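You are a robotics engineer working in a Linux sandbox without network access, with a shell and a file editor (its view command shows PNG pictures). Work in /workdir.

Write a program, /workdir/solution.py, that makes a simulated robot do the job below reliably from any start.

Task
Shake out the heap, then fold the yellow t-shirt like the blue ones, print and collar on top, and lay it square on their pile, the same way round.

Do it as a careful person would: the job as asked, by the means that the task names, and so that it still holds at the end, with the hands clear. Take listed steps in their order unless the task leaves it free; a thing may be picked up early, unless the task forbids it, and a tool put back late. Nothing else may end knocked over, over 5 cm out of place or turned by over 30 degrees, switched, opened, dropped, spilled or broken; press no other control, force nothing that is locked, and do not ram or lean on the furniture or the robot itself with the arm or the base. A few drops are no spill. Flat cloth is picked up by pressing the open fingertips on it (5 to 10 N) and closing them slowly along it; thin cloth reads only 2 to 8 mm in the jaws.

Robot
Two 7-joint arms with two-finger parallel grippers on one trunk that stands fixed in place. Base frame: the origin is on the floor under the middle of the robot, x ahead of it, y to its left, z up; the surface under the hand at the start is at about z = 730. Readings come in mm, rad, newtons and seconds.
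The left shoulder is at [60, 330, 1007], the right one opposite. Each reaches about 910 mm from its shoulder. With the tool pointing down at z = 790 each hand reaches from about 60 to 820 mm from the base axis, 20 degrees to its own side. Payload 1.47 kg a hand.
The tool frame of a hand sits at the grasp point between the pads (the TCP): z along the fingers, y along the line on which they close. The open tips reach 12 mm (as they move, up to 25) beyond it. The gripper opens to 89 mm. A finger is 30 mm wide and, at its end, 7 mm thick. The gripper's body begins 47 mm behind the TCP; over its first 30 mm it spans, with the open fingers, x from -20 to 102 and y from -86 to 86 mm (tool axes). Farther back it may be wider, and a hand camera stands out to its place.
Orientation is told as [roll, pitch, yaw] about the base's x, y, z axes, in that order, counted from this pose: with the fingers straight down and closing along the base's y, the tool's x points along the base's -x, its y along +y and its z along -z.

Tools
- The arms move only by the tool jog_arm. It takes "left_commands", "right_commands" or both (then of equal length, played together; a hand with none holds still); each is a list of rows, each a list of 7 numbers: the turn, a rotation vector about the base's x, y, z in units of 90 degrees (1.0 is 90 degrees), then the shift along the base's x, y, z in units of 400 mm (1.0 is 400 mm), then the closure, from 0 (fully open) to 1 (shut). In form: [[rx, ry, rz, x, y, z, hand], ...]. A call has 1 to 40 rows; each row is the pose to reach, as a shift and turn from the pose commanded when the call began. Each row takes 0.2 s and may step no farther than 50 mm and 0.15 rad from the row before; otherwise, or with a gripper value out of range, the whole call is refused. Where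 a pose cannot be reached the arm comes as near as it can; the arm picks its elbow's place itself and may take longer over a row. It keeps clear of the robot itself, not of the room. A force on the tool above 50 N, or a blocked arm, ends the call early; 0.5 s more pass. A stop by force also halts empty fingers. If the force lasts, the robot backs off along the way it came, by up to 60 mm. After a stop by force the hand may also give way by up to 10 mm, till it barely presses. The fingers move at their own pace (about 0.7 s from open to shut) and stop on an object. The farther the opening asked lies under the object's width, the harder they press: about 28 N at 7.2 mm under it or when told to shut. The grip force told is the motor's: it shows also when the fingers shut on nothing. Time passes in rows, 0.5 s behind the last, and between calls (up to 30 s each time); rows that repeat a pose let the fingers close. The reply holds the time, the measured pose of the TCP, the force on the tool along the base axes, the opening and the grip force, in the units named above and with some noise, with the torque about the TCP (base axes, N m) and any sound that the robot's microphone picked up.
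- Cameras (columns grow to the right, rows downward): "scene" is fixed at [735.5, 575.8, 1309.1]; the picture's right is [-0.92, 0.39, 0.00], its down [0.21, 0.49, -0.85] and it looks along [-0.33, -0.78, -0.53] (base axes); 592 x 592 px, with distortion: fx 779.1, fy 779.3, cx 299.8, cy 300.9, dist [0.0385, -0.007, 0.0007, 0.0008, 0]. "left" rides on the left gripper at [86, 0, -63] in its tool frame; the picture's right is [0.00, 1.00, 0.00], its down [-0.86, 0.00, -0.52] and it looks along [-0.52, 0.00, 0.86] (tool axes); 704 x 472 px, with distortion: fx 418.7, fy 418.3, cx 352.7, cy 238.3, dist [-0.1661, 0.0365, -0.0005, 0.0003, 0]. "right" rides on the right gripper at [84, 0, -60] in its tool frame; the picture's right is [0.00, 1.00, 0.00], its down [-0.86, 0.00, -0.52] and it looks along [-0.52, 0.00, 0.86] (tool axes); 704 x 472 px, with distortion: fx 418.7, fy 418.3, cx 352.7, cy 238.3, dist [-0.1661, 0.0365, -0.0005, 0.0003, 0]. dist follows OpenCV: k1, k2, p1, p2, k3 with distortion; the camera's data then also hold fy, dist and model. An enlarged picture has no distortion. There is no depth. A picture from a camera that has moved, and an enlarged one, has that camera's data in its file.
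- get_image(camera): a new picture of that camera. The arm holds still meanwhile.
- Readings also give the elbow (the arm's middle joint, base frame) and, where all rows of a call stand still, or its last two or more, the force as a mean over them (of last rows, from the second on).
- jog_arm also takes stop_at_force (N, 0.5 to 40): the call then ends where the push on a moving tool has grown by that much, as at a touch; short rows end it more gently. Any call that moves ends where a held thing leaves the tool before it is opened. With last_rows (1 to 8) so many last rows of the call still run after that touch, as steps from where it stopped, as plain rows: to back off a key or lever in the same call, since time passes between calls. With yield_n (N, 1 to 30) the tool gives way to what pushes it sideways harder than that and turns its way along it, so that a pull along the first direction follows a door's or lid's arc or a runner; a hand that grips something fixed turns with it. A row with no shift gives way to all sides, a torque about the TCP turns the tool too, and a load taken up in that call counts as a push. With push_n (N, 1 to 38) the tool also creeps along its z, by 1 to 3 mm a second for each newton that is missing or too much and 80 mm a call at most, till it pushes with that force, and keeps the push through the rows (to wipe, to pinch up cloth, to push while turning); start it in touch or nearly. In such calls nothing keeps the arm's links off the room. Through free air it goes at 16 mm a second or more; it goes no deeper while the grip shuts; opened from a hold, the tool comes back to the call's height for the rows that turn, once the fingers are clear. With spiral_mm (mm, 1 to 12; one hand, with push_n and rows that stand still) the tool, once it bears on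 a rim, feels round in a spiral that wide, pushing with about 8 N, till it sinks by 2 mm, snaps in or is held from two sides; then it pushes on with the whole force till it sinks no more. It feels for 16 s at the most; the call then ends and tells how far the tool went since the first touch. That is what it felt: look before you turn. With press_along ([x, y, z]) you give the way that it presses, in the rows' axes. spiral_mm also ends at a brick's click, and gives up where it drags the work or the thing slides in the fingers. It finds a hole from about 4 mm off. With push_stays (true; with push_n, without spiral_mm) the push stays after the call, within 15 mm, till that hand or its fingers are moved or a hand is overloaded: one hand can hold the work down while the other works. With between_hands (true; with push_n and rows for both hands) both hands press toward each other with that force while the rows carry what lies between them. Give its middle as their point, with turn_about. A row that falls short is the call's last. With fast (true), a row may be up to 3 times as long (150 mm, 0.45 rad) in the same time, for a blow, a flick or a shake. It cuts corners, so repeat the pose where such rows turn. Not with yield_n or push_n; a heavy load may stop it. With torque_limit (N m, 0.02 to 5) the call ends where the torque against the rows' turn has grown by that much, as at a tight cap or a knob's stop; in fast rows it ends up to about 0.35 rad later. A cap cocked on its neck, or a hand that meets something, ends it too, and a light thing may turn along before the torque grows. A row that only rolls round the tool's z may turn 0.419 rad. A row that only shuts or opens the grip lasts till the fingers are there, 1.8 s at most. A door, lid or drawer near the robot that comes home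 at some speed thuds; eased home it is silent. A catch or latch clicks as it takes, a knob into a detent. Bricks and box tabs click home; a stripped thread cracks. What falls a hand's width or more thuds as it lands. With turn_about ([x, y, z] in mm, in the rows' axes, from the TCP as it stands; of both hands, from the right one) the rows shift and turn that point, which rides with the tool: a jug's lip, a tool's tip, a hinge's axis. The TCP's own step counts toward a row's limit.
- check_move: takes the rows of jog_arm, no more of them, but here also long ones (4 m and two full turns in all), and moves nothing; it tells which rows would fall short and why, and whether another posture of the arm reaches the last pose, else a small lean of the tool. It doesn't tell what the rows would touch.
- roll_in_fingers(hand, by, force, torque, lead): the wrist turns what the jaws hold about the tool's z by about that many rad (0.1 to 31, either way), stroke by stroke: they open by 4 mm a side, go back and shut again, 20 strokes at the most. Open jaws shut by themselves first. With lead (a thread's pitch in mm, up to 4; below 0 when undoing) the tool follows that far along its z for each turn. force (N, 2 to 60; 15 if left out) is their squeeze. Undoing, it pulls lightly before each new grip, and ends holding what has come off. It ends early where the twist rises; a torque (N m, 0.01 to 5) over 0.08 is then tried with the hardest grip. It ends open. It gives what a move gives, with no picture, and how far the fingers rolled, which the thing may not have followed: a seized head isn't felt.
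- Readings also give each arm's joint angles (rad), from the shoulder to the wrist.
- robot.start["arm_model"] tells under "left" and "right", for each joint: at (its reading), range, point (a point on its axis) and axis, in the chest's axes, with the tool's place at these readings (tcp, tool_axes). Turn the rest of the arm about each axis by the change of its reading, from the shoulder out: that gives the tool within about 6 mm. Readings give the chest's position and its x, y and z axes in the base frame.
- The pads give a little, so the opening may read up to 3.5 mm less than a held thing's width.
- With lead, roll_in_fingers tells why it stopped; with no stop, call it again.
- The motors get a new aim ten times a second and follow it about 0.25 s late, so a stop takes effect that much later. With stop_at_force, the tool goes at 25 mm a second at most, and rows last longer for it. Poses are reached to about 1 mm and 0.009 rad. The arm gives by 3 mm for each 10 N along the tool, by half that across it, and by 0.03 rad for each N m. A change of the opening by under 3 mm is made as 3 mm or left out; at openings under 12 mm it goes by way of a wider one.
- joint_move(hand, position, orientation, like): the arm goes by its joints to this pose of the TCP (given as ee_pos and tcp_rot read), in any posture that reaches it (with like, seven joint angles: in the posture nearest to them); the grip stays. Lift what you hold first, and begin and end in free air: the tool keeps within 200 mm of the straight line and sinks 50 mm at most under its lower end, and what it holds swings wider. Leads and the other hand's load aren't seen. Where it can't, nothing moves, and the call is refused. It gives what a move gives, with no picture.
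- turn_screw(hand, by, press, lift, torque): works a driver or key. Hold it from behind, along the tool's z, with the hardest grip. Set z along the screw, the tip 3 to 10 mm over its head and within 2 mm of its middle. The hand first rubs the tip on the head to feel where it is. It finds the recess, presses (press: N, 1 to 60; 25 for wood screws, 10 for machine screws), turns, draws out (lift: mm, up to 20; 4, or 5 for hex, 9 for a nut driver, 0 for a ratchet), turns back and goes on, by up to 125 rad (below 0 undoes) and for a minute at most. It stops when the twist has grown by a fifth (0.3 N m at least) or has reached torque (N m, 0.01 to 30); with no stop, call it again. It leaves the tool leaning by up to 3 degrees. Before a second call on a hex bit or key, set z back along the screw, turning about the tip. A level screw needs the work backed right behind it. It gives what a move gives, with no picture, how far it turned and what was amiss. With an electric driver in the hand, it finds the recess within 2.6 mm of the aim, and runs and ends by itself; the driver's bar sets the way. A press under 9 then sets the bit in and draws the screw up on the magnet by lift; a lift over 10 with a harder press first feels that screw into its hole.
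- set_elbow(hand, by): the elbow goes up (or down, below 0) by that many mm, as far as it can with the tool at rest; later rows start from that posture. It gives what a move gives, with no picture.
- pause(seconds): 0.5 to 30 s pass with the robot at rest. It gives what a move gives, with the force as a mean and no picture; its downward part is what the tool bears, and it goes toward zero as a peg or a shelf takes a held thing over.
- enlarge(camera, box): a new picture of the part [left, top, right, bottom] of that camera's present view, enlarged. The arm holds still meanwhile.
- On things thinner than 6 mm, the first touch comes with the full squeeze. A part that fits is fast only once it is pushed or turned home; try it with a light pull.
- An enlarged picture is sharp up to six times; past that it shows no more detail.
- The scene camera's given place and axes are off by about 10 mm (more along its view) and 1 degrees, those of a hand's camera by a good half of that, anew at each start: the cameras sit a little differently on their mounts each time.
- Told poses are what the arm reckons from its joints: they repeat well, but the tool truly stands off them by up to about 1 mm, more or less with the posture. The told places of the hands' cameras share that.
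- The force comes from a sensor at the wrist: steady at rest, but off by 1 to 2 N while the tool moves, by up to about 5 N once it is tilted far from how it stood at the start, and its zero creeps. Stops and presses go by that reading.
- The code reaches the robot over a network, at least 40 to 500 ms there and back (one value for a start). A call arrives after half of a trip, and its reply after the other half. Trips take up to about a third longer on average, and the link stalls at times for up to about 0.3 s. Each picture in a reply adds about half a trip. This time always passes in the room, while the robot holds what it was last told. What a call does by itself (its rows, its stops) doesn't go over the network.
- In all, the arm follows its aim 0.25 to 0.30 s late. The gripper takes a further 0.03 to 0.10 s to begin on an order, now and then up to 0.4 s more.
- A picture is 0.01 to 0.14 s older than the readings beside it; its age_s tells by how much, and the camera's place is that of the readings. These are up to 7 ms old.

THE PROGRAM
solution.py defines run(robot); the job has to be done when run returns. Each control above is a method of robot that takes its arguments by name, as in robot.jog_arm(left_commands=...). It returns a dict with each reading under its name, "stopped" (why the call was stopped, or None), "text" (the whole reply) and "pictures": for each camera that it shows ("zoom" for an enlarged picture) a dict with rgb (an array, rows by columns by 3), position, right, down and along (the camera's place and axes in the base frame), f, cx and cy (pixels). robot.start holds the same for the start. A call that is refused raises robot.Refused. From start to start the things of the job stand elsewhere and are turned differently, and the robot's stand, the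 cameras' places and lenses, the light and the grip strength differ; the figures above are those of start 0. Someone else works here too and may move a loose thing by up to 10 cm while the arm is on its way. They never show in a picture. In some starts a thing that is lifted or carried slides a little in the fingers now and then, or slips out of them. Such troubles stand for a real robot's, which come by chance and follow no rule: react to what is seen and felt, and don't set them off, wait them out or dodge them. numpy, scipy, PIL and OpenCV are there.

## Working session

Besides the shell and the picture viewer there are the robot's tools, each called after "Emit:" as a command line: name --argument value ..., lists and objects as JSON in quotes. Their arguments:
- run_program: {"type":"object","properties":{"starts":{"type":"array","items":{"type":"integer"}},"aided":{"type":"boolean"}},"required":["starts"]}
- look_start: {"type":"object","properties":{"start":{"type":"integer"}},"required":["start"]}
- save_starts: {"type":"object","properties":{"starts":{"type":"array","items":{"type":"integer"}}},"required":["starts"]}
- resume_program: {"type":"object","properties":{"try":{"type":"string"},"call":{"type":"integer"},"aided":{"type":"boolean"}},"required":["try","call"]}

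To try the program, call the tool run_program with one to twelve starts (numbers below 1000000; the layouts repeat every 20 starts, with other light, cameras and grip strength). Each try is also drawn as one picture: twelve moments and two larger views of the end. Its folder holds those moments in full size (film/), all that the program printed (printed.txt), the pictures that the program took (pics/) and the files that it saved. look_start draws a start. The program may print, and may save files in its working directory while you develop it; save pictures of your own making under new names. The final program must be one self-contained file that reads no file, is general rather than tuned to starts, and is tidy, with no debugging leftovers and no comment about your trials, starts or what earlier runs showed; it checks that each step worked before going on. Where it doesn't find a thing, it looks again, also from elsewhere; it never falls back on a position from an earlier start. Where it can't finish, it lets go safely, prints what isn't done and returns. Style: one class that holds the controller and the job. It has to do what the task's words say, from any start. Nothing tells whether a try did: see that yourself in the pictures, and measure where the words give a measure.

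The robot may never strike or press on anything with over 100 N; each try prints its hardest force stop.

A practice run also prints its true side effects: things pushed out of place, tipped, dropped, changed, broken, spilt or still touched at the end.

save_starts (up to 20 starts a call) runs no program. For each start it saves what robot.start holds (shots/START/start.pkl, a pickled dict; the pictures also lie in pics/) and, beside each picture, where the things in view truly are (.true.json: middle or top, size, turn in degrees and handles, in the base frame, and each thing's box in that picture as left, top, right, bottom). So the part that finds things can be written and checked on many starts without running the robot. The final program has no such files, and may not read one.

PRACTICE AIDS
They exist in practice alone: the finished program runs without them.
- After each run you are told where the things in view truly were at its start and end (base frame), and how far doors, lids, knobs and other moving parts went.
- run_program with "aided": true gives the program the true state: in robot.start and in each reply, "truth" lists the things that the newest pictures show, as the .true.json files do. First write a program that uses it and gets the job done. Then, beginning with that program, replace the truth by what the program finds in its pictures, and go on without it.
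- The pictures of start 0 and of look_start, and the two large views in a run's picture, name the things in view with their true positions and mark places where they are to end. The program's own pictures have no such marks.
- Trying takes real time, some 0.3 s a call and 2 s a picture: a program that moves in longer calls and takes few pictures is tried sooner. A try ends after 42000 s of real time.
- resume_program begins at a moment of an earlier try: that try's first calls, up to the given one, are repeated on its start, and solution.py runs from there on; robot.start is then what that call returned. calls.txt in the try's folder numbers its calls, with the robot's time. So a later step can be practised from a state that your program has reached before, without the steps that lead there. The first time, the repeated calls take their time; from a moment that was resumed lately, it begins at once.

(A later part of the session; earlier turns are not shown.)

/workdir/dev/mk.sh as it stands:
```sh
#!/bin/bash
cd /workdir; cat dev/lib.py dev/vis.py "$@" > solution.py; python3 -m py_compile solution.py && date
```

```bash
cd /workdir; ls; ls src dev; wc -l src/*.py; cat src/mk.sh
```

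```text
__pycache__
dev
pics
runs
shots
solution.py
src
start0
v
dev:
dry.py
dry2.py
dry3.py
e1.py
e2.py
e3.py
e4.py
e_job_007.py
kin.py
lg.py
lib.py
mk.sh
mock.py
p1.py
pv.py
r.py
reach.py
show.py
st.py
t1.py
t2.py
t3.py
t4.py
t5.py
t6.py
t7.py
t8.py
t9.py
u1.py
u2.py
u3.py
vis.py

src:
a_head.py
b_arm.py
c_vision.py
d_shape.py
e_job.py
f_exp.py
mk.sh
x_board.py
x_dry.py
y_dbg.py
z_run.py
   61 src/a_head.py
  134 src/b_arm.py
  235 src/c_vision.py
   76 src/d_shape.py
  427 src/e_job.py
  123 src/f_exp.py
   36 src/x_board.py
   34 src/x_dry.py
   31 src/y_dbg.py
   38 src/z_run.py
 1195 total
#!/bin/bash
cd /workdir/src; cat a_head.py b_arm.py c_vision.py d_shape.py e_job.py "$@" > ../solution.py; python3 -m py_compile ../solution.py && date
```

```bash
cd /workdir/src; cat a_head.py b_arm.py
```

```text
"""Shakes out a heaped t-shirt, folds it and lays it on the pile of folded ones.

Lengths are in mm and angles in degrees, in the base frame.
A hand's pose is [x, y, z, heading, lean x, lean y]: the place of the shut fingertips, the way
that the hand's camera stands out, and the way that the fingers lean from straight down.
A place on the shirt is [u, v]: u runs from the top of the collar to the hem, v across.
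"""
from itertools import combinations
from types import SimpleNamespace

import cv2
import numpy as np
from scipy import ndimage
from scipy.optimize import least_squares
from scipy.spatial.transform import Rotation

SIDE = {'left': 1, 'right': -1}
SHOULDER = {hand: np.array([60., 330*side, 1007]) for hand, side in SIDE.items()}
TIP = 24.           # from the TCP to the shut fingertips
WRIST = 271.        # from the fingertips to the wrist's centre
FULL_OPENING = 89.

MAP_CORNER = np.array([1000., 250.])    # far left corner of the overhead map
MAP_SHAPE = (640, 1120)
PIXEL = 1.25

HALF_SHIRT = [(8, 0), (6, 30), (0, 48), (15, 60), (45, 134), (105, 247), (185, 199), (181, 158), (437, 158)]
SHIRT = np.array(HALF_SHIRT+[(u, -v) for u, v in HALF_SHIRT[:0:-1]], float)
SHIRT_LENGTH, HALF_WIDTH = HALF_SHIRT[-1]


# ---------------------------------------------------------------- plane geometry

def unit(vector):
    return np.asarray(vector, float)/max(np.linalg.norm(vector), 1e-9)


def bearing(vector):
    return np.degrees(np.arctan2(vector[1], vector[0]))


def toward(angle):
    return np.array([np.cos(np.radians(angle)), np.sin(np.radians(angle))])


def wrap(angle):
    return (angle+180) % 360-180


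def distance(a, b):
    return np.linalg.norm(np.subtract(a, b), axis=-1)


def to_local(frame, points):
    """Points of the table as seen in a frame [x, y, bearing of its u axis]."""
    return (points-frame[:2])@np.array([toward(frame[2]), toward(frame[2]+90)]).T


def to_table(frame, points):
    return frame[:2]+np.asarray(points, float)@np.array([toward(frame[2]), toward(frame[2]+90)])


# ---------------------------------------------------------------- poses and reach

def pose_at(place, height, heading=0., lean=0.):
    """A pose whose fingers lean toward the heading, so that the camera is on top."""
    return np.r_[place[:2], height, heading, lean*toward(heading)]


def shifted(pose, shift=(0, 0), rise=0.):
    return pose+np.r_[shift, rise, np.zeros(len(pose)-3)]


def opened(pose, opening):
    return np.r_[pose[:6], opening]


def turn_of(pose):
    tilt = Rotation.from_rotvec([pose[5], -pose[4], 0], degrees=True)
    return tilt*Rotation.from_euler('z', 180+pose[3], degrees=True)


def finger_way(poses):
    lean = np.radians(poses[..., 4:6])
    size = np.linalg.norm(lean, axis=-1, keepdims=True)
    return np.concatenate([lean*np.sinc(size/np.pi), -np.cos(size)], -1)


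def tcp_of(pose):
    return pose[:3]-TIP*finger_way(pose)


def view_from(x, y, z, heading=0.):
    """The pose in which a hand's camera looks straight down from that point."""
    pose = pose_at([0, 0], 0, heading, 31)
    pose[:3] = np.array([x, y, z])-turn_of(pose).apply([-85, 0, 61+TIP])
    return pose


def reachable(hand, poses):
    way = finger_way(poses)
    arm = poses[..., :3]-WRIST*way-SHOULDER[hand]
    along = (arm*way).sum(-1)
    return np.hypot(np.linalg.norm(arm-along[..., None]*way, axis=-1)-76, along) < 618


def within_reach(hand, pose):
    """The pose, leaning away from the shoulder as far as is needed to reach it."""
    arm = pose[:3]-SHOULDER[hand]
    full = unit(arm[:2])*(np.degrees(np.arctan2(np.linalg.norm(arm[:2]), -arm[2]))-20)
    trials = np.tile(pose, (26, 1))
    trials[:, 4:6] += np.linspace(0, 1, 26)[:, None]*(full-pose[4:6])
    good = reachable(hand, trials)
    return trials[good.argmax() if good.any() else -1]


def level_poses(place, height, heading):
    """Poses, ever more leaning, in which both fingertips stand on a level surface at a place."""
    return np.array([pose_at(place+7*toward(heading)*(lean > 0), height+15*np.sin(np.radians(lean)), heading, lean)
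                     for lean in range(0, 49, 6)])


def least_leaning(hand, poses):
    good = reachable(hand, poses)
    return poses[good.argmax() if good.any() else len(poses)//2]


def pinch_options(hand, place, out, height, turn=0.):
    """The poses that can pinch at a place, and their costs.

    The fingers best close square to the direction out. The wrist keeps room for a later turn.
    """
    outward = bearing(place-SHOULDER[hand][:2])
    poses, costs = [], []
    for askew in range(-180, 180, 15):
        heading = outward+wrap(out+askew-outward)
        if abs(heading-outward) <= 135 and abs(heading+turn+20*SIDE[hand]) <= 125:
            for pose in level_poses(place, height, heading):
                poses.append(pose)
                costs.append(min(abs(askew), 180-abs(askew))+np.hypot(*pose[4:])+0.05*abs(heading-outward))
    poses = np.reshape(poses, (-1, 6))
    good = reachable(hand, poses)
    return poses[good], np.array(costs)[good]


def hands_clear(left, right):
    """For all pairs of poses, whether the grippers, their cameras and the arms stay apart."""
    bulk, arms = [], []
    for hand, poses in (('left', left), ('right', right)):
        way = finger_way(poses)
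        out = at_height(toward(poses[:, 3]).T, 0)
        out -= way*(out*way).sum(1)[:, None]
        body = poses[:, :3]-85*way
        bulk.append(np.stack([body, body-90*way, body+85*out/np.linalg.norm(out, axis=1)[:, None]], 1))
        wrist = (poses[:, :3]-WRIST*way)[:, None, :2]
        arms.append(wrist+np.linspace(0, 0.7, 6)[:, None]*(SHOULDER[hand][:2]-wrist))
    radii = np.array([72, 55, 35])
    apart = distance(bulk[0][:, None, :, None], bulk[1][None, :, None]) > radii[:, None]+radii
    return apart.all((2, 3)) & (distance(arms[0][:, None, :, None], arms[1][None, :, None]) > 140).all((2, 3))


def pinch_pair(first, second, height, square_up=False, favour=0.):
    """The best poses for pinching two (place, out) holds, one with each hand, or None.

    With square_up, the hands will afterwards be turned to stand side by side.
    Favour is the cost of not taking the first hold with the left hand.
    """
    best, least = None, np.inf
    for left, right, extra in ((first, second, 0), (second, first, favour)):
        turn = wrap(90-bearing(left[0]-right[0]))
        if abs(turn) > 115:
            continue
        (lefts, left_costs), (rights, right_costs) = (
            pinch_options(hand, *hold, height, turn*square_up) for hand, hold in (('left', left), ('right', right)))
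        if len(lefts) and len(rights):
            costs = np.where(hands_clear(lefts, rights), left_costs[:, None]+right_costs+0.2*abs(turn)+extra, np.inf)
            i, j = np.unravel_index(costs.argmin(), costs.shape)
            if costs[i, j] < least:
                best, least = {'left': lefts[i], 'right': rights[j]}, costs[i, j]
    return best


def abreast(headings, frame, height, span, lean=0., inward=0.):
    """Poses for two hands that stand on either side of a frame, leaning along it and toward each other."""
    return {hand: np.r_[to_table(frame, [0, side*span/2]), height, frame[2]+headings[hand],
                        lean*toward(frame[2])-side*inward*toward(frame[2]+90)] for hand, side in SIDE.items()}


def in_turn(*stages):
    """Each hand's waypoints, from stages that give a pose for every hand."""
    return {hand: [stage[hand] for stage in stages] for hand in stages[0]}


def moved_along(frame, length):
    return np.r_[to_table(frame, [length, 0]), frame[2]]
```

```bash
cd /workdir/src; cat e_job.py
```

```text
# ---------------------------------------------------------------- the job

class ShirtFolder:
    """The steps of the job. A step that didn't work raises RuntimeError."""

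    TABLE = 730.
    PARK = {'left': pose_at([400, 380], 1050, 70), 'right': pose_at([450, -250], 1100)}
    WORK_VIEWS = [view_from(480, -170, 1450), view_from(600, -400, 1450), view_from(500, -700, 1350)]
    NEAR, FAR, MIDDLE = 345., 718., -100.   # the lines along which the shirt is laid out
    HANG = 420.                             # the line over which it hangs
    MOST_SPREADS = 14

    def __init__(self, robot):
        self.robot = robot
        self.state = robot.start
        self.opening = dict.fromkeys(SIDE, FULL_OPENING)
        self.mount = np.zeros(6)
        self.wood = None
        self.last_held = []
        self.pile_height = self.TABLE+50

    @staticmethod
    def require(condition, trouble):
        if not condition:
            raise RuntimeError(trouble)

    # ------------------------------------------------------------ moving

    def pose(self, hand):
        turn = Rotation.from_euler('xyz', self.state[hand+'_tcp_rot'])
        way = turn.apply([0, 0, -1])
        lean = np.degrees(np.arccos(min(-way[2], 1)))*unit(way[:2])
        tip = self.state[hand+'_ee_pos']+TIP*way
        heading = (turn_of([0, 0, 0, 0, *lean]).inv()*turn).as_rotvec(degrees=True)[2]
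        outward = bearing(tip-SHOULDER[hand])
        return np.r_[tip, outward+wrap(heading-outward), lean]

    def holds(self, hand):
        return self.opening[hand] == 0 and self.state[hand+'_gripper_width'] > 1

    def attempt(self, paths, step=45, **options):
        """Take the hands together through their waypoints: poses, with or without an opening.

        Step is the length of a row, for all waypoints or for each. True if nothing stopped the move.
        """
        count = len(next(iter(paths.values())))
        steps = np.broadcast_to(step, count)
        rows = {hand: [opened(self.pose(hand), self.opening[hand])] for hand in paths}
        for k in range(count):
            legs = {hand: (rows[hand][-1], within_reach(hand, np.r_[path[k], rows[hand][-1][6]][:7]))
                    for hand, path in paths.items()}
            parts = 1
            for start, end in legs.values():
                tilt, spin = np.radians(distance(start[4:6], end[4:6])), np.radians(end[3]-start[3])
                parts = max(parts, (distance(start[:3], end[:3])+TIP*tilt)/steps[k],
                            np.hypot(tilt, spin)/(0.0027*max(steps[k], 45)))
            for hand, (start, end) in legs.items():
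                rows[hand] += [opened(row, end[6]) for row in np.linspace(start, end, int(np.ceil(parts))+1)[1:]]
        if steps.max() > 46:
            options['fast'] = True
        return all(self.send({hand: rows[hand][first:first+40] for hand in rows}, options)
                   for first in range(1, len(rows[hand]), 40))

    def send(self, rows, options):
        commands = {}
        for hand, poses in rows.items():
            now = self.pose(hand)
            commands[hand+'_commands'] = [
                [*(turn_of(pose)*turn_of(now).inv()).as_rotvec(degrees=True)/90,
                 *(tcp_of(pose)-tcp_of(now))/400, 1-pose[6]/FULL_OPENING] for pose in poses]
        self.state = self.robot.jog_arm(**commands, **options)
        for hand, poses in rows.items():
            width = self.state[hand+'_gripper_width']
            if not self.state['stopped']:
                self.opening[hand] = poses[-1][6]
            elif width > 20 or self.opening[hand]:
                self.opening[hand] = min(width, FULL_OPENING)
        return not self.state['stopped'] and all(
            distance(self.pose(hand)[:3], poses[-1][:3]) < 20 for hand, poses in rows.items())

    def move(self, paths, step=45, **options):
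        self.require(self.attempt(paths, step, **options), 'a move was stopped')

    def carry(self, paths, step=45):
        self.move(paths, step)
        self.require(all(map(self.holds, paths)), 'the cloth slipped from the fingers')

    def unwind(self, hand):
        """Park a hand with its joints in the middle of their ranges."""
        pose = self.PARK[hand]
        self.state = self.robot.joint_move(
            hand=hand, position=list(tcp_of(pose)), orientation=list(turn_of(pose).as_euler('xyz')),
            like=[0.1, -0.3, 0, 2.0, 0, 1.3, np.radians(pose[3])])

    def retire(self, right):
        """Park the left hand and take the right one, open, to a pose."""
        paths = {}
        for hand, goal in (('left', self.PARK['left']), ('right', right)):
            raised = self.pose(hand)
            raised[2] = max(raised[2], self.TABLE+170)
            aside = shifted(raised, [0, SIDE[hand]*max(150-SIDE[hand]*raised[1], 0)])
            paths[hand] = [raised, aside, opened(goal, FULL_OPENING), goal, goal]
        if not self.attempt(paths, 140):
            for hand in sorted(SIDE, key=lambda hand: self.pose(hand)[0]):
                self.unwind(hand)
            self.move({hand: path[2:] for hand, path in paths.items()}, 100)

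    def pinch(self, poses, opening=32):
        """Press the open fingertips on the cloth and shut them."""
        self.move({hand: [opened(shifted(pose, rise=140), opening)]+2*[shifted(pose, rise=45)]
                   for hand, pose in poses.items()}, 120)
        self.carry({hand: [shifted(pose, rise=8), pose, pose, opened(pose, opening/2), opened(pose, 0), shifted(pose, rise=8)]
                    for hand, pose in poses.items()}, 20)

    def let_go(self, poses, opening=32):
        self.move({hand: [opened(pose, opening), shifted(pose, rise=40), shifted(pose, rise=80)] for hand, pose in poses.items()})

    def put_down(self):
        """Lay down whatever the hands still hold, and let go."""
        for hand in filter(self.holds, SIDE):
            pose = self.pose(hand)
            if pose[2] > self.TABLE+250:
                pose[:2] = self.NEAR+40, np.clip(pose[1], -440, 50)
            pose[2] = min(pose[2], self.TABLE+(15 if pose[1] > -450 else 90))
            self.attempt({hand: [pose, pose]}, 80)
        self.attempt({hand: [opened(self.pose(hand), 45), shifted(self.pose(hand), rise=50)] for hand in SIDE})
        self.last_held = []

    # ------------------------------------------------------------ looking

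    def picture(self, box=None):
        if box is None:
            return remount(self.robot.get_image(camera='right')['pictures']['right'], self.mount)
        return remount(self.robot.enlarge(camera='right', box=box)['pictures']['zoom'], self.mount)

    def get_ready(self):
        """Free the wrists, and learn how the right hand's camera sits."""
        for hand in SIDE:
            self.unwind(hand)
        pictures = []
        for view in ((500, -620, 1150), (500, -700, 1230, -75), (500, -430, 1400), (520, -170, 1230, 65)):
            self.move({'right': 2*[view_from(*view)]}, 100)
            pictures.append(self.picture())
        self.mount = mounting_error(pictures, self.TABLE)

    def look(self, colour, height, views):
        """The cloth of that colour, seen closely from the first of the views that shows it."""
        for view in views:
            self.retire(view)
            picture = self.picture()
            top = overhead(picture, height)
            self.wood = table_colour(top)
            cloth = find_cloth(top, self.wood, colour)
            if cloth:
                spots = project(picture, at_height(cloth.edge, height))
                last = np.tile(picture['rgb'].shape[1::-1], 2)-1
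                picture = self.picture(np.clip(np.r_[spots.min(0)-20, spots.max(0)+20], 0, last).astype(int).tolist())
                cloth = find_cloth(overhead(picture, height), self.wood, colour)
            if cloth:
                cloth.picture = picture
                return cloth
        raise RuntimeError(f'no {colour} cloth is in sight')

    def look_at_work(self, thickness=5):
        return self.look('yellow', self.TABLE+thickness, self.WORK_VIEWS)

    def front_faces_away(self, middle):
        """Whether the fixed camera sees the print on the far side of the shirt that hangs at that point."""
        picture = self.robot.get_image(camera='scene')['pictures']['scene']
        masks = colour_masks(picture['rgb'], table_colour(overhead(picture, self.TABLE)))
        among_yellow = cv2.morphologyEx(masks.yellow.astype(np.uint8), cv2.MORPH_CLOSE, np.ones((61, 61), np.uint8))
        spots = np.argwhere((masks.pink | masks.teal) & (among_yellow > 0))[:, ::-1]
        return (distance(spots, project(picture, middle)) < 120).sum() > 40

    def find_pile(self, near):
        """The pile's rectangle, with u pointing to the collar, from straight above."""
        views = [view_from(*near[:2], 1350), view_from(500, -450, 1400), view_from(600, -800, 1300)]
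        middle = self.look('blue', self.pile_height, views).points.mean(0)
        cloth = self.look('blue', self.pile_height-4, [view_from(*middle-[20, 0], 1200)])
        self.require(len(cloth.pink) > 50, "the pile's print is not in sight")
        pile = max((read_box(cloth, heading) for heading in (0, 90)), key=lambda box: box.size[0])
        pile.frame[2] = wrap(pile.frame[2]+180*(to_local(pile.frame, cloth.printed.mean(0))[0] > 0))
        along = to_local(pile.frame, cloth.edge)[:, 0]
        pile.frame, pile.size[0], pile.cloth = moved_along(pile.frame, (along.min()+along.max())/2), np.ptp(along), cloth
        return pile

    def measure_pile(self):
        """Find the pile, and its height from two views of its print."""
        above = self.find_pile([500, -700]).cloth
        aside = self.look('blue', self.pile_height-4, [view_from(*above.points.mean(0)+[-40, 160], 1200)])
        self.require(len(aside.pink) > 50, "the pile's print is not in sight")
        sights = []
        for cloth in (above, aside):
            ray = at_height(cloth.pink.mean(0), self.pile_height-4)-cloth.picture['position']
            sights += [cloth.picture, ray[None]@camera_axes(cloth.picture).T]
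        self.pile_height += crossing_height(*sights, self.pile_height-4)[0][0]
        return self.find_pile(above.points.mean(0))

    # ------------------------------------------------------------ shaking out

    def on_table(self, tip):
        return tip[0] > 285 and tip[1] < 118

    def drag_in(self, cloth):
        """Lift the cloth by one tip and draw it out along the middle of the table."""
        tips = [corner.tip for corner in sorted(find_corners(cloth), key=lambda corner: corner.fill)]
        for tip in tips+[cloth.edge[distance(cloth.edge, [500, -200]).argmin()]]:
            poses, costs = pinch_options('right', *hold_at(cloth, tip, 24), self.TABLE)
            if self.on_table(tip) and len(poses):
                self.pinch({'right': poses[costs.argmin()]}, 44)
                high, end = pose_at([560, -20], self.TABLE+570, 20, 50), pose_at([420, -400], self.TABLE+12, -70)
                self.carry({'right': [high, high, end, end]}, 100)
                self.last_held = []
                return self.let_go({'right': end})
        raise RuntimeError('the shirt is out of reach')

    def hang_up(self, poses, middle, opening):
        """Pinch, and lift the cloth clear with the hands side by side. Gives their headings and their span."""
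        self.pinch(poses, opening)
        line = poses['left'][:2]-poses['right'][:2]
        span, turn = np.linalg.norm(line), wrap(90-bearing(line))
        headings = {hand: poses[hand][3]+turn for hand in SIDE}
        frame = np.array([self.HANG, middle, 0])
        halfway = abreast(headings, (frame+np.r_[poses['right'][:2]+line/2, -turn])/2, self.TABLE+280, span)
        for hand in SIDE:
            halfway[hand][4:] = poses[hand][4:]/2
        self.carry(in_turn(halfway, abreast(headings, frame, self.TABLE+490, span, 25)), 100)
        return headings, span

    def fling(self, headings, middle, span, swing, steps, end):
        """Swing the hanging cloth through stages of (x, height, lean), and leave the held edge at the end."""
        stages = [abreast(headings, np.array([x, middle, 0]), self.TABLE+height, span, lean) for x, height, lean in swing]
        poses = abreast(headings, np.array([end, middle, 0]), self.TABLE+10, span-6)
        self.carry(in_turn(*stages, poses, poses), [*steps, 65, 65])
        self.let_go(poses)
        self.last_held = [pose[:2] for pose in poses.values()]

    def shake(self, poses):
        """Lift the cloth by two tips, pull it taut, shake it and fling it out."""
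        middle = -195
        headings, span = self.hang_up(poses, middle, 42)
        wide = abreast(headings, np.array([self.HANG, middle, 0]), self.TABLE+490, min(span+200, 520), 25)
        self.attempt(in_turn(wide), 10, stop_at_force=3.5)
        self.require(all(map(self.holds, SIDE)), 'the cloth slipped from the fingers')
        span = self.pose('left')[1]-self.pose('right')[1]-12
        swing = [(480+60*way, 500+35*way, 25) for way in (1, 1, -1, -1, 1, 1, -1)]
        swing += [(400, 490, 25), (770, 520, 55), (720, 310, 40), (560, 100, 15)]
        self.fling(headings, middle, span, swing, len(swing)*[149], self.NEAR)

    def lay_by_hem(self, poses):
        """Lift the shirt by its hem and lay it face down: with the hem far, or else ready for a change of hands."""
        headings, span = self.hang_up(poses, self.MIDDLE, 32)
        span = np.clip(span+25, 280, 302)
        hanging = abreast(headings, np.array([self.HANG, self.MIDDLE, 0]), self.TABLE+490, span, 25)
        self.carry(in_turn(hanging, hanging))
        if self.front_faces_away([self.HANG, self.MIDDLE, self.TABLE+220]):
            swing = 3*[(740, 500, 50)]+[(420, 500, 20), (440, 310, 15), (560, 100, 5)]
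            return self.fling(headings, self.MIDDLE, span, swing, 3*[60]+3*[149], self.FAR)
        stages = []
        for y, height, turn in ((-250, 470, -45), (-330, 400, -75), (-150, 170, -85), (25, 10, -90), (25, 10, -90)):
            kept = {hand: max(headings[hand]+turn, -110)-turn for hand in SIDE}
            stages.append(abreast(kept, np.array([520, y, turn]), self.TABLE+height, span-6))
            stages[-1]['right'][5] += 18*(y > -200)
        self.carry(in_turn(*stages), 80)
        self.let_go(stages[-1])
        self.last_held = []

    def open_further(self, cloth, shirt, hem_again):
        """Make the move that promises most toward a flat shirt. True if it was made by the hem."""
        choices = spreading_holds(cloth, self.last_held)
        if shirt and shirt.hem_good and (shirt.flat or not hem_again):
            choices.insert(0, (*shirt.hem, True))
        elif shirt and cloth.area > 100000:
            choices.insert(0, (*shirt.sleeves, False))
        for a, b, whole_hem in choices[:5]:
            body_beyond = (cloth.points.mean(0)-b)@toward(bearing(a-b)-90) > 0
            if body_beyond != (len(cloth.printed) > 60):
                a, b = b, a
            holds = [hold_at(cloth, tip, 16 if whole_hem else 24) for tip in (a, b)]
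            poses = self.on_table(a) and self.on_table(b) and pinch_pair(*holds, self.TABLE, True, 200*whole_hem)
            if poses:
                (self.lay_by_hem if whole_hem else self.shake)(poses)
                return whole_hem
        self.drag_in(cloth)
        return False

    def ready_to_fold(self, shirt):
        return (shirt and shirt.flat and not shirt.face_up and abs(wrap(shirt.frame[2])) < 15
                and distance(shirt.frame[:2], [self.FAR-420, self.MIDDLE]) < 60)

    def lay_flat(self):
        """Shake the shirt out till it lies flat and face down, with its hem far. Gives the cloth and the shirt."""
        by_hem = 0
        for _ in range(self.MOST_SPREADS):
            cloth = self.look_at_work()
            shirt = read_shirt(cloth)
            if self.ready_to_fold(shirt):
                shirt.frame[2] = wrap(shirt.frame[2])
                return cloth, shirt
            try:
                by_hem = by_hem+1 if self.open_further(cloth, shirt, by_hem > 2) else 0
            except RuntimeError:
                self.put_down()
        raise RuntimeError("the shirt doesn't come to lie flat")

    # ------------------------------------------------------------ folding

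    def fold_over(self, poses, crease, allowance, landing, opening=32):
        """Pinch, and carry the pinched points over a line, given as a frame whose u axis points across it."""
        self.pinch(poses, opening)
        paths = {}
        for hand, pose in poses.items():
            reach = -to_local(crease, pose[:2])[0]
            end = shifted(pose, (2*reach-allowance)*toward(crease[2]), landing)
            paths[hand] = [shifted(pose, reach*toward(crease[2]), 0.8*reach), end, end]
        self.carry(paths, 40)
        self.let_go({hand: path[-1] for hand, path in paths.items()}, opening)

    SIDE_ALLOWANCE = 46
    TAPER = 2.
    HALF_ALLOWANCE = 50
    GRIP = (40, 10, 110)
    RELEASE = (10, 14, 0)

    def fold_side(self, cloth, frame, side, width):
        """Fold one side in, with its sleeve; toward the hem a little farther."""
        crease = np.r_[to_table(frame, [130, side*width/2]), frame[2]-side*(90+self.TAPER)]
        sleeve, out = hold_at(cloth, farthest(cloth, frame, [-0.25, side], (0, 230)))
        sleeve -= toward(out)*max(side*to_local(frame, sleeve)[1]-205, 0)
        poses = pinch_pair((sleeve, out), hold_at(cloth, farthest(cloth, frame, [1, side], (280, 480))), self.TABLE)
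        self.require(poses, "the shirt's side is out of reach")
        self.fold_over(poses, crease, self.SIDE_ALLOWANCE, 13)
        return self.look_at_work(8)

    def fold_in_half(self, cloth, heading, length):
        """Fold the hem's half of the strip onto the collar's."""
        strip = read_box(cloth, heading)
        local = to_local(strip.frame, cloth.edge)
        _, hem = extents(local, 0, np.linspace(-60, 60, 7))
        along = np.median(hem)-18
        low, high = np.median(extents(local, 1, along+np.array([-15, -5, 5])), axis=1)
        self.require(np.isfinite([along, low, high]).all(), "the strip's end is ragged")
        poses = {}
        for hand, side in SIDE.items():
            place = to_table(strip.frame, [along, (low+high)/2+side*max((high-low)/2-13, 62)])
            options = level_poses(place, self.TABLE+1, strip.frame[2])
            options[:, 4:] -= 7*side*toward(strip.frame[2]+90)
            poses[hand] = least_leaning(hand, options)
        crease = np.r_[to_table(strip.frame, [local[:, 0].min()+length-4, 0]), strip.frame[2]+180]
        self.fold_over(poses, crease, self.HALF_ALLOWANCE, 24, 38)
        return self.look_at_work(16)

    # ------------------------------------------------------------ stacking

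    def slide_board(self, start, goal, width):
        """Slide the board under the pile from one frame to another, with two fingertips on its edge."""
        side = np.sign(start[1]-goal[1])
        path = []
        for frame, gap in zip([start, *np.linspace(start, goal, 6)], [60]+6*[34]):
            place = to_table(frame, [0, side*(width/2+gap)])
            path.append(least_leaning('right', level_poses(place, self.TABLE-3, frame[2]+90*side)))
        self.move({'right': [opened(shifted(path[0], rise=170), 70)]+2*[shifted(path[0], rise=70)]}, 100)
        self.move({'right': [shifted(path[0], rise=3)]}, 20, stop_at_force=8)
        away = shifted(path[-1], 20*toward(goal[2]+90*side), 5)
        self.move({'right': [*path, path[-1], away, shifted(away, rise=90)]}, [10, 10]+7*[20]+[45])

    def fetch_pile(self, home, packet):
        """Bring the pile, on its board, beside the packet, where both hands reach it."""
        beside = to_table(packet.frame, [[u, -packet.size[1]/2] for u in (-110, 110)])[:, 1].min()
        goal = np.array([450, beside-home.size[1]/2-45, 0])
        pile = home
        for _ in range(3):
            self.slide_board(pile.frame, goal, pile.size[1])
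            pile = self.find_pile(goal)
            if pile.frame[1] > goal[1]-25:
                return pile
        raise RuntimeError("the pile's board doesn't slide")

    def lay_on_pile(self, cloth, packet, pile):
        """Lift the packet by its fold, so that it turns over, and draw it onto the pile from the collar's end."""
        opening, inset, span = self.GRIP
        _, fold = extents(to_local(packet.frame, cloth.edge), 0, np.array([span, -span])/2)
        headings = {hand: 90*side for hand, side in SIDE.items()}
        grip = moved_along(packet.frame, fold.mean()-inset)
        self.pinch(abreast(headings, grip, self.TABLE+3, span, 0, 12), opening)

        def over_pile(along, height, lean):
            return abreast(headings, moved_along(pile.frame, along), self.pile_height+height, span, lean, 12)

        length = pile.size[0]
        clear = abreast(headings, grip, self.pile_height+length+25, span, 15, 12)
        self.carry(in_turn(abreast(headings, moved_along(grip, -50), self.TABLE+130, span, 0, 12), clear), 40)
        self.carry(in_turn(*3*[over_pile(length/2+15, length+25, 35)]), 40)
        back, height, sweep = self.RELEASE
        end = over_pile(back-length/2, height, 0)
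        self.carry(in_turn(over_pile(length/2+10, length-30, 35), end, end), 30)
        if sweep:
            swept = over_pile(back-length/2-sweep, height+4, 0)
            self.move({hand: [opened(end[hand], 30), swept[hand]] for hand in SIDE}, 20)
            end = swept
        self.let_go(end, 30)

    def work(self):
        self.get_ready()
        pile = self.measure_pile()
        cloth, shirt = self.lay_flat()
        self.fold_and_stack(cloth, shirt, pile)

    def fold_and_stack(self, cloth, shirt, pile):
        for side in (1, -1):
            cloth = self.fold_side(cloth, shirt.frame, side, pile.size[1]+4)
        cloth = self.fold_in_half(cloth, shirt.frame[2], pile.size[0])
        self.stack(cloth, shirt.frame[2], pile.frame)

    def stack(self, cloth, heading, near):
        packet = read_box(cloth, heading)
        home = self.find_pile(near)
        pile = self.fetch_pile(home, packet)
        self.lay_on_pile(cloth, packet, pile)
        self.judge(pile.frame)
        self.slide_board(pile.frame, home.frame, pile.size[1])
        self.judge(home.frame)

    def judge(self, frame):
        cloth = self.look('yellow', self.pile_height+12, [view_from(*frame[:2]-[20, 0], 1250)])
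        return cloth
```

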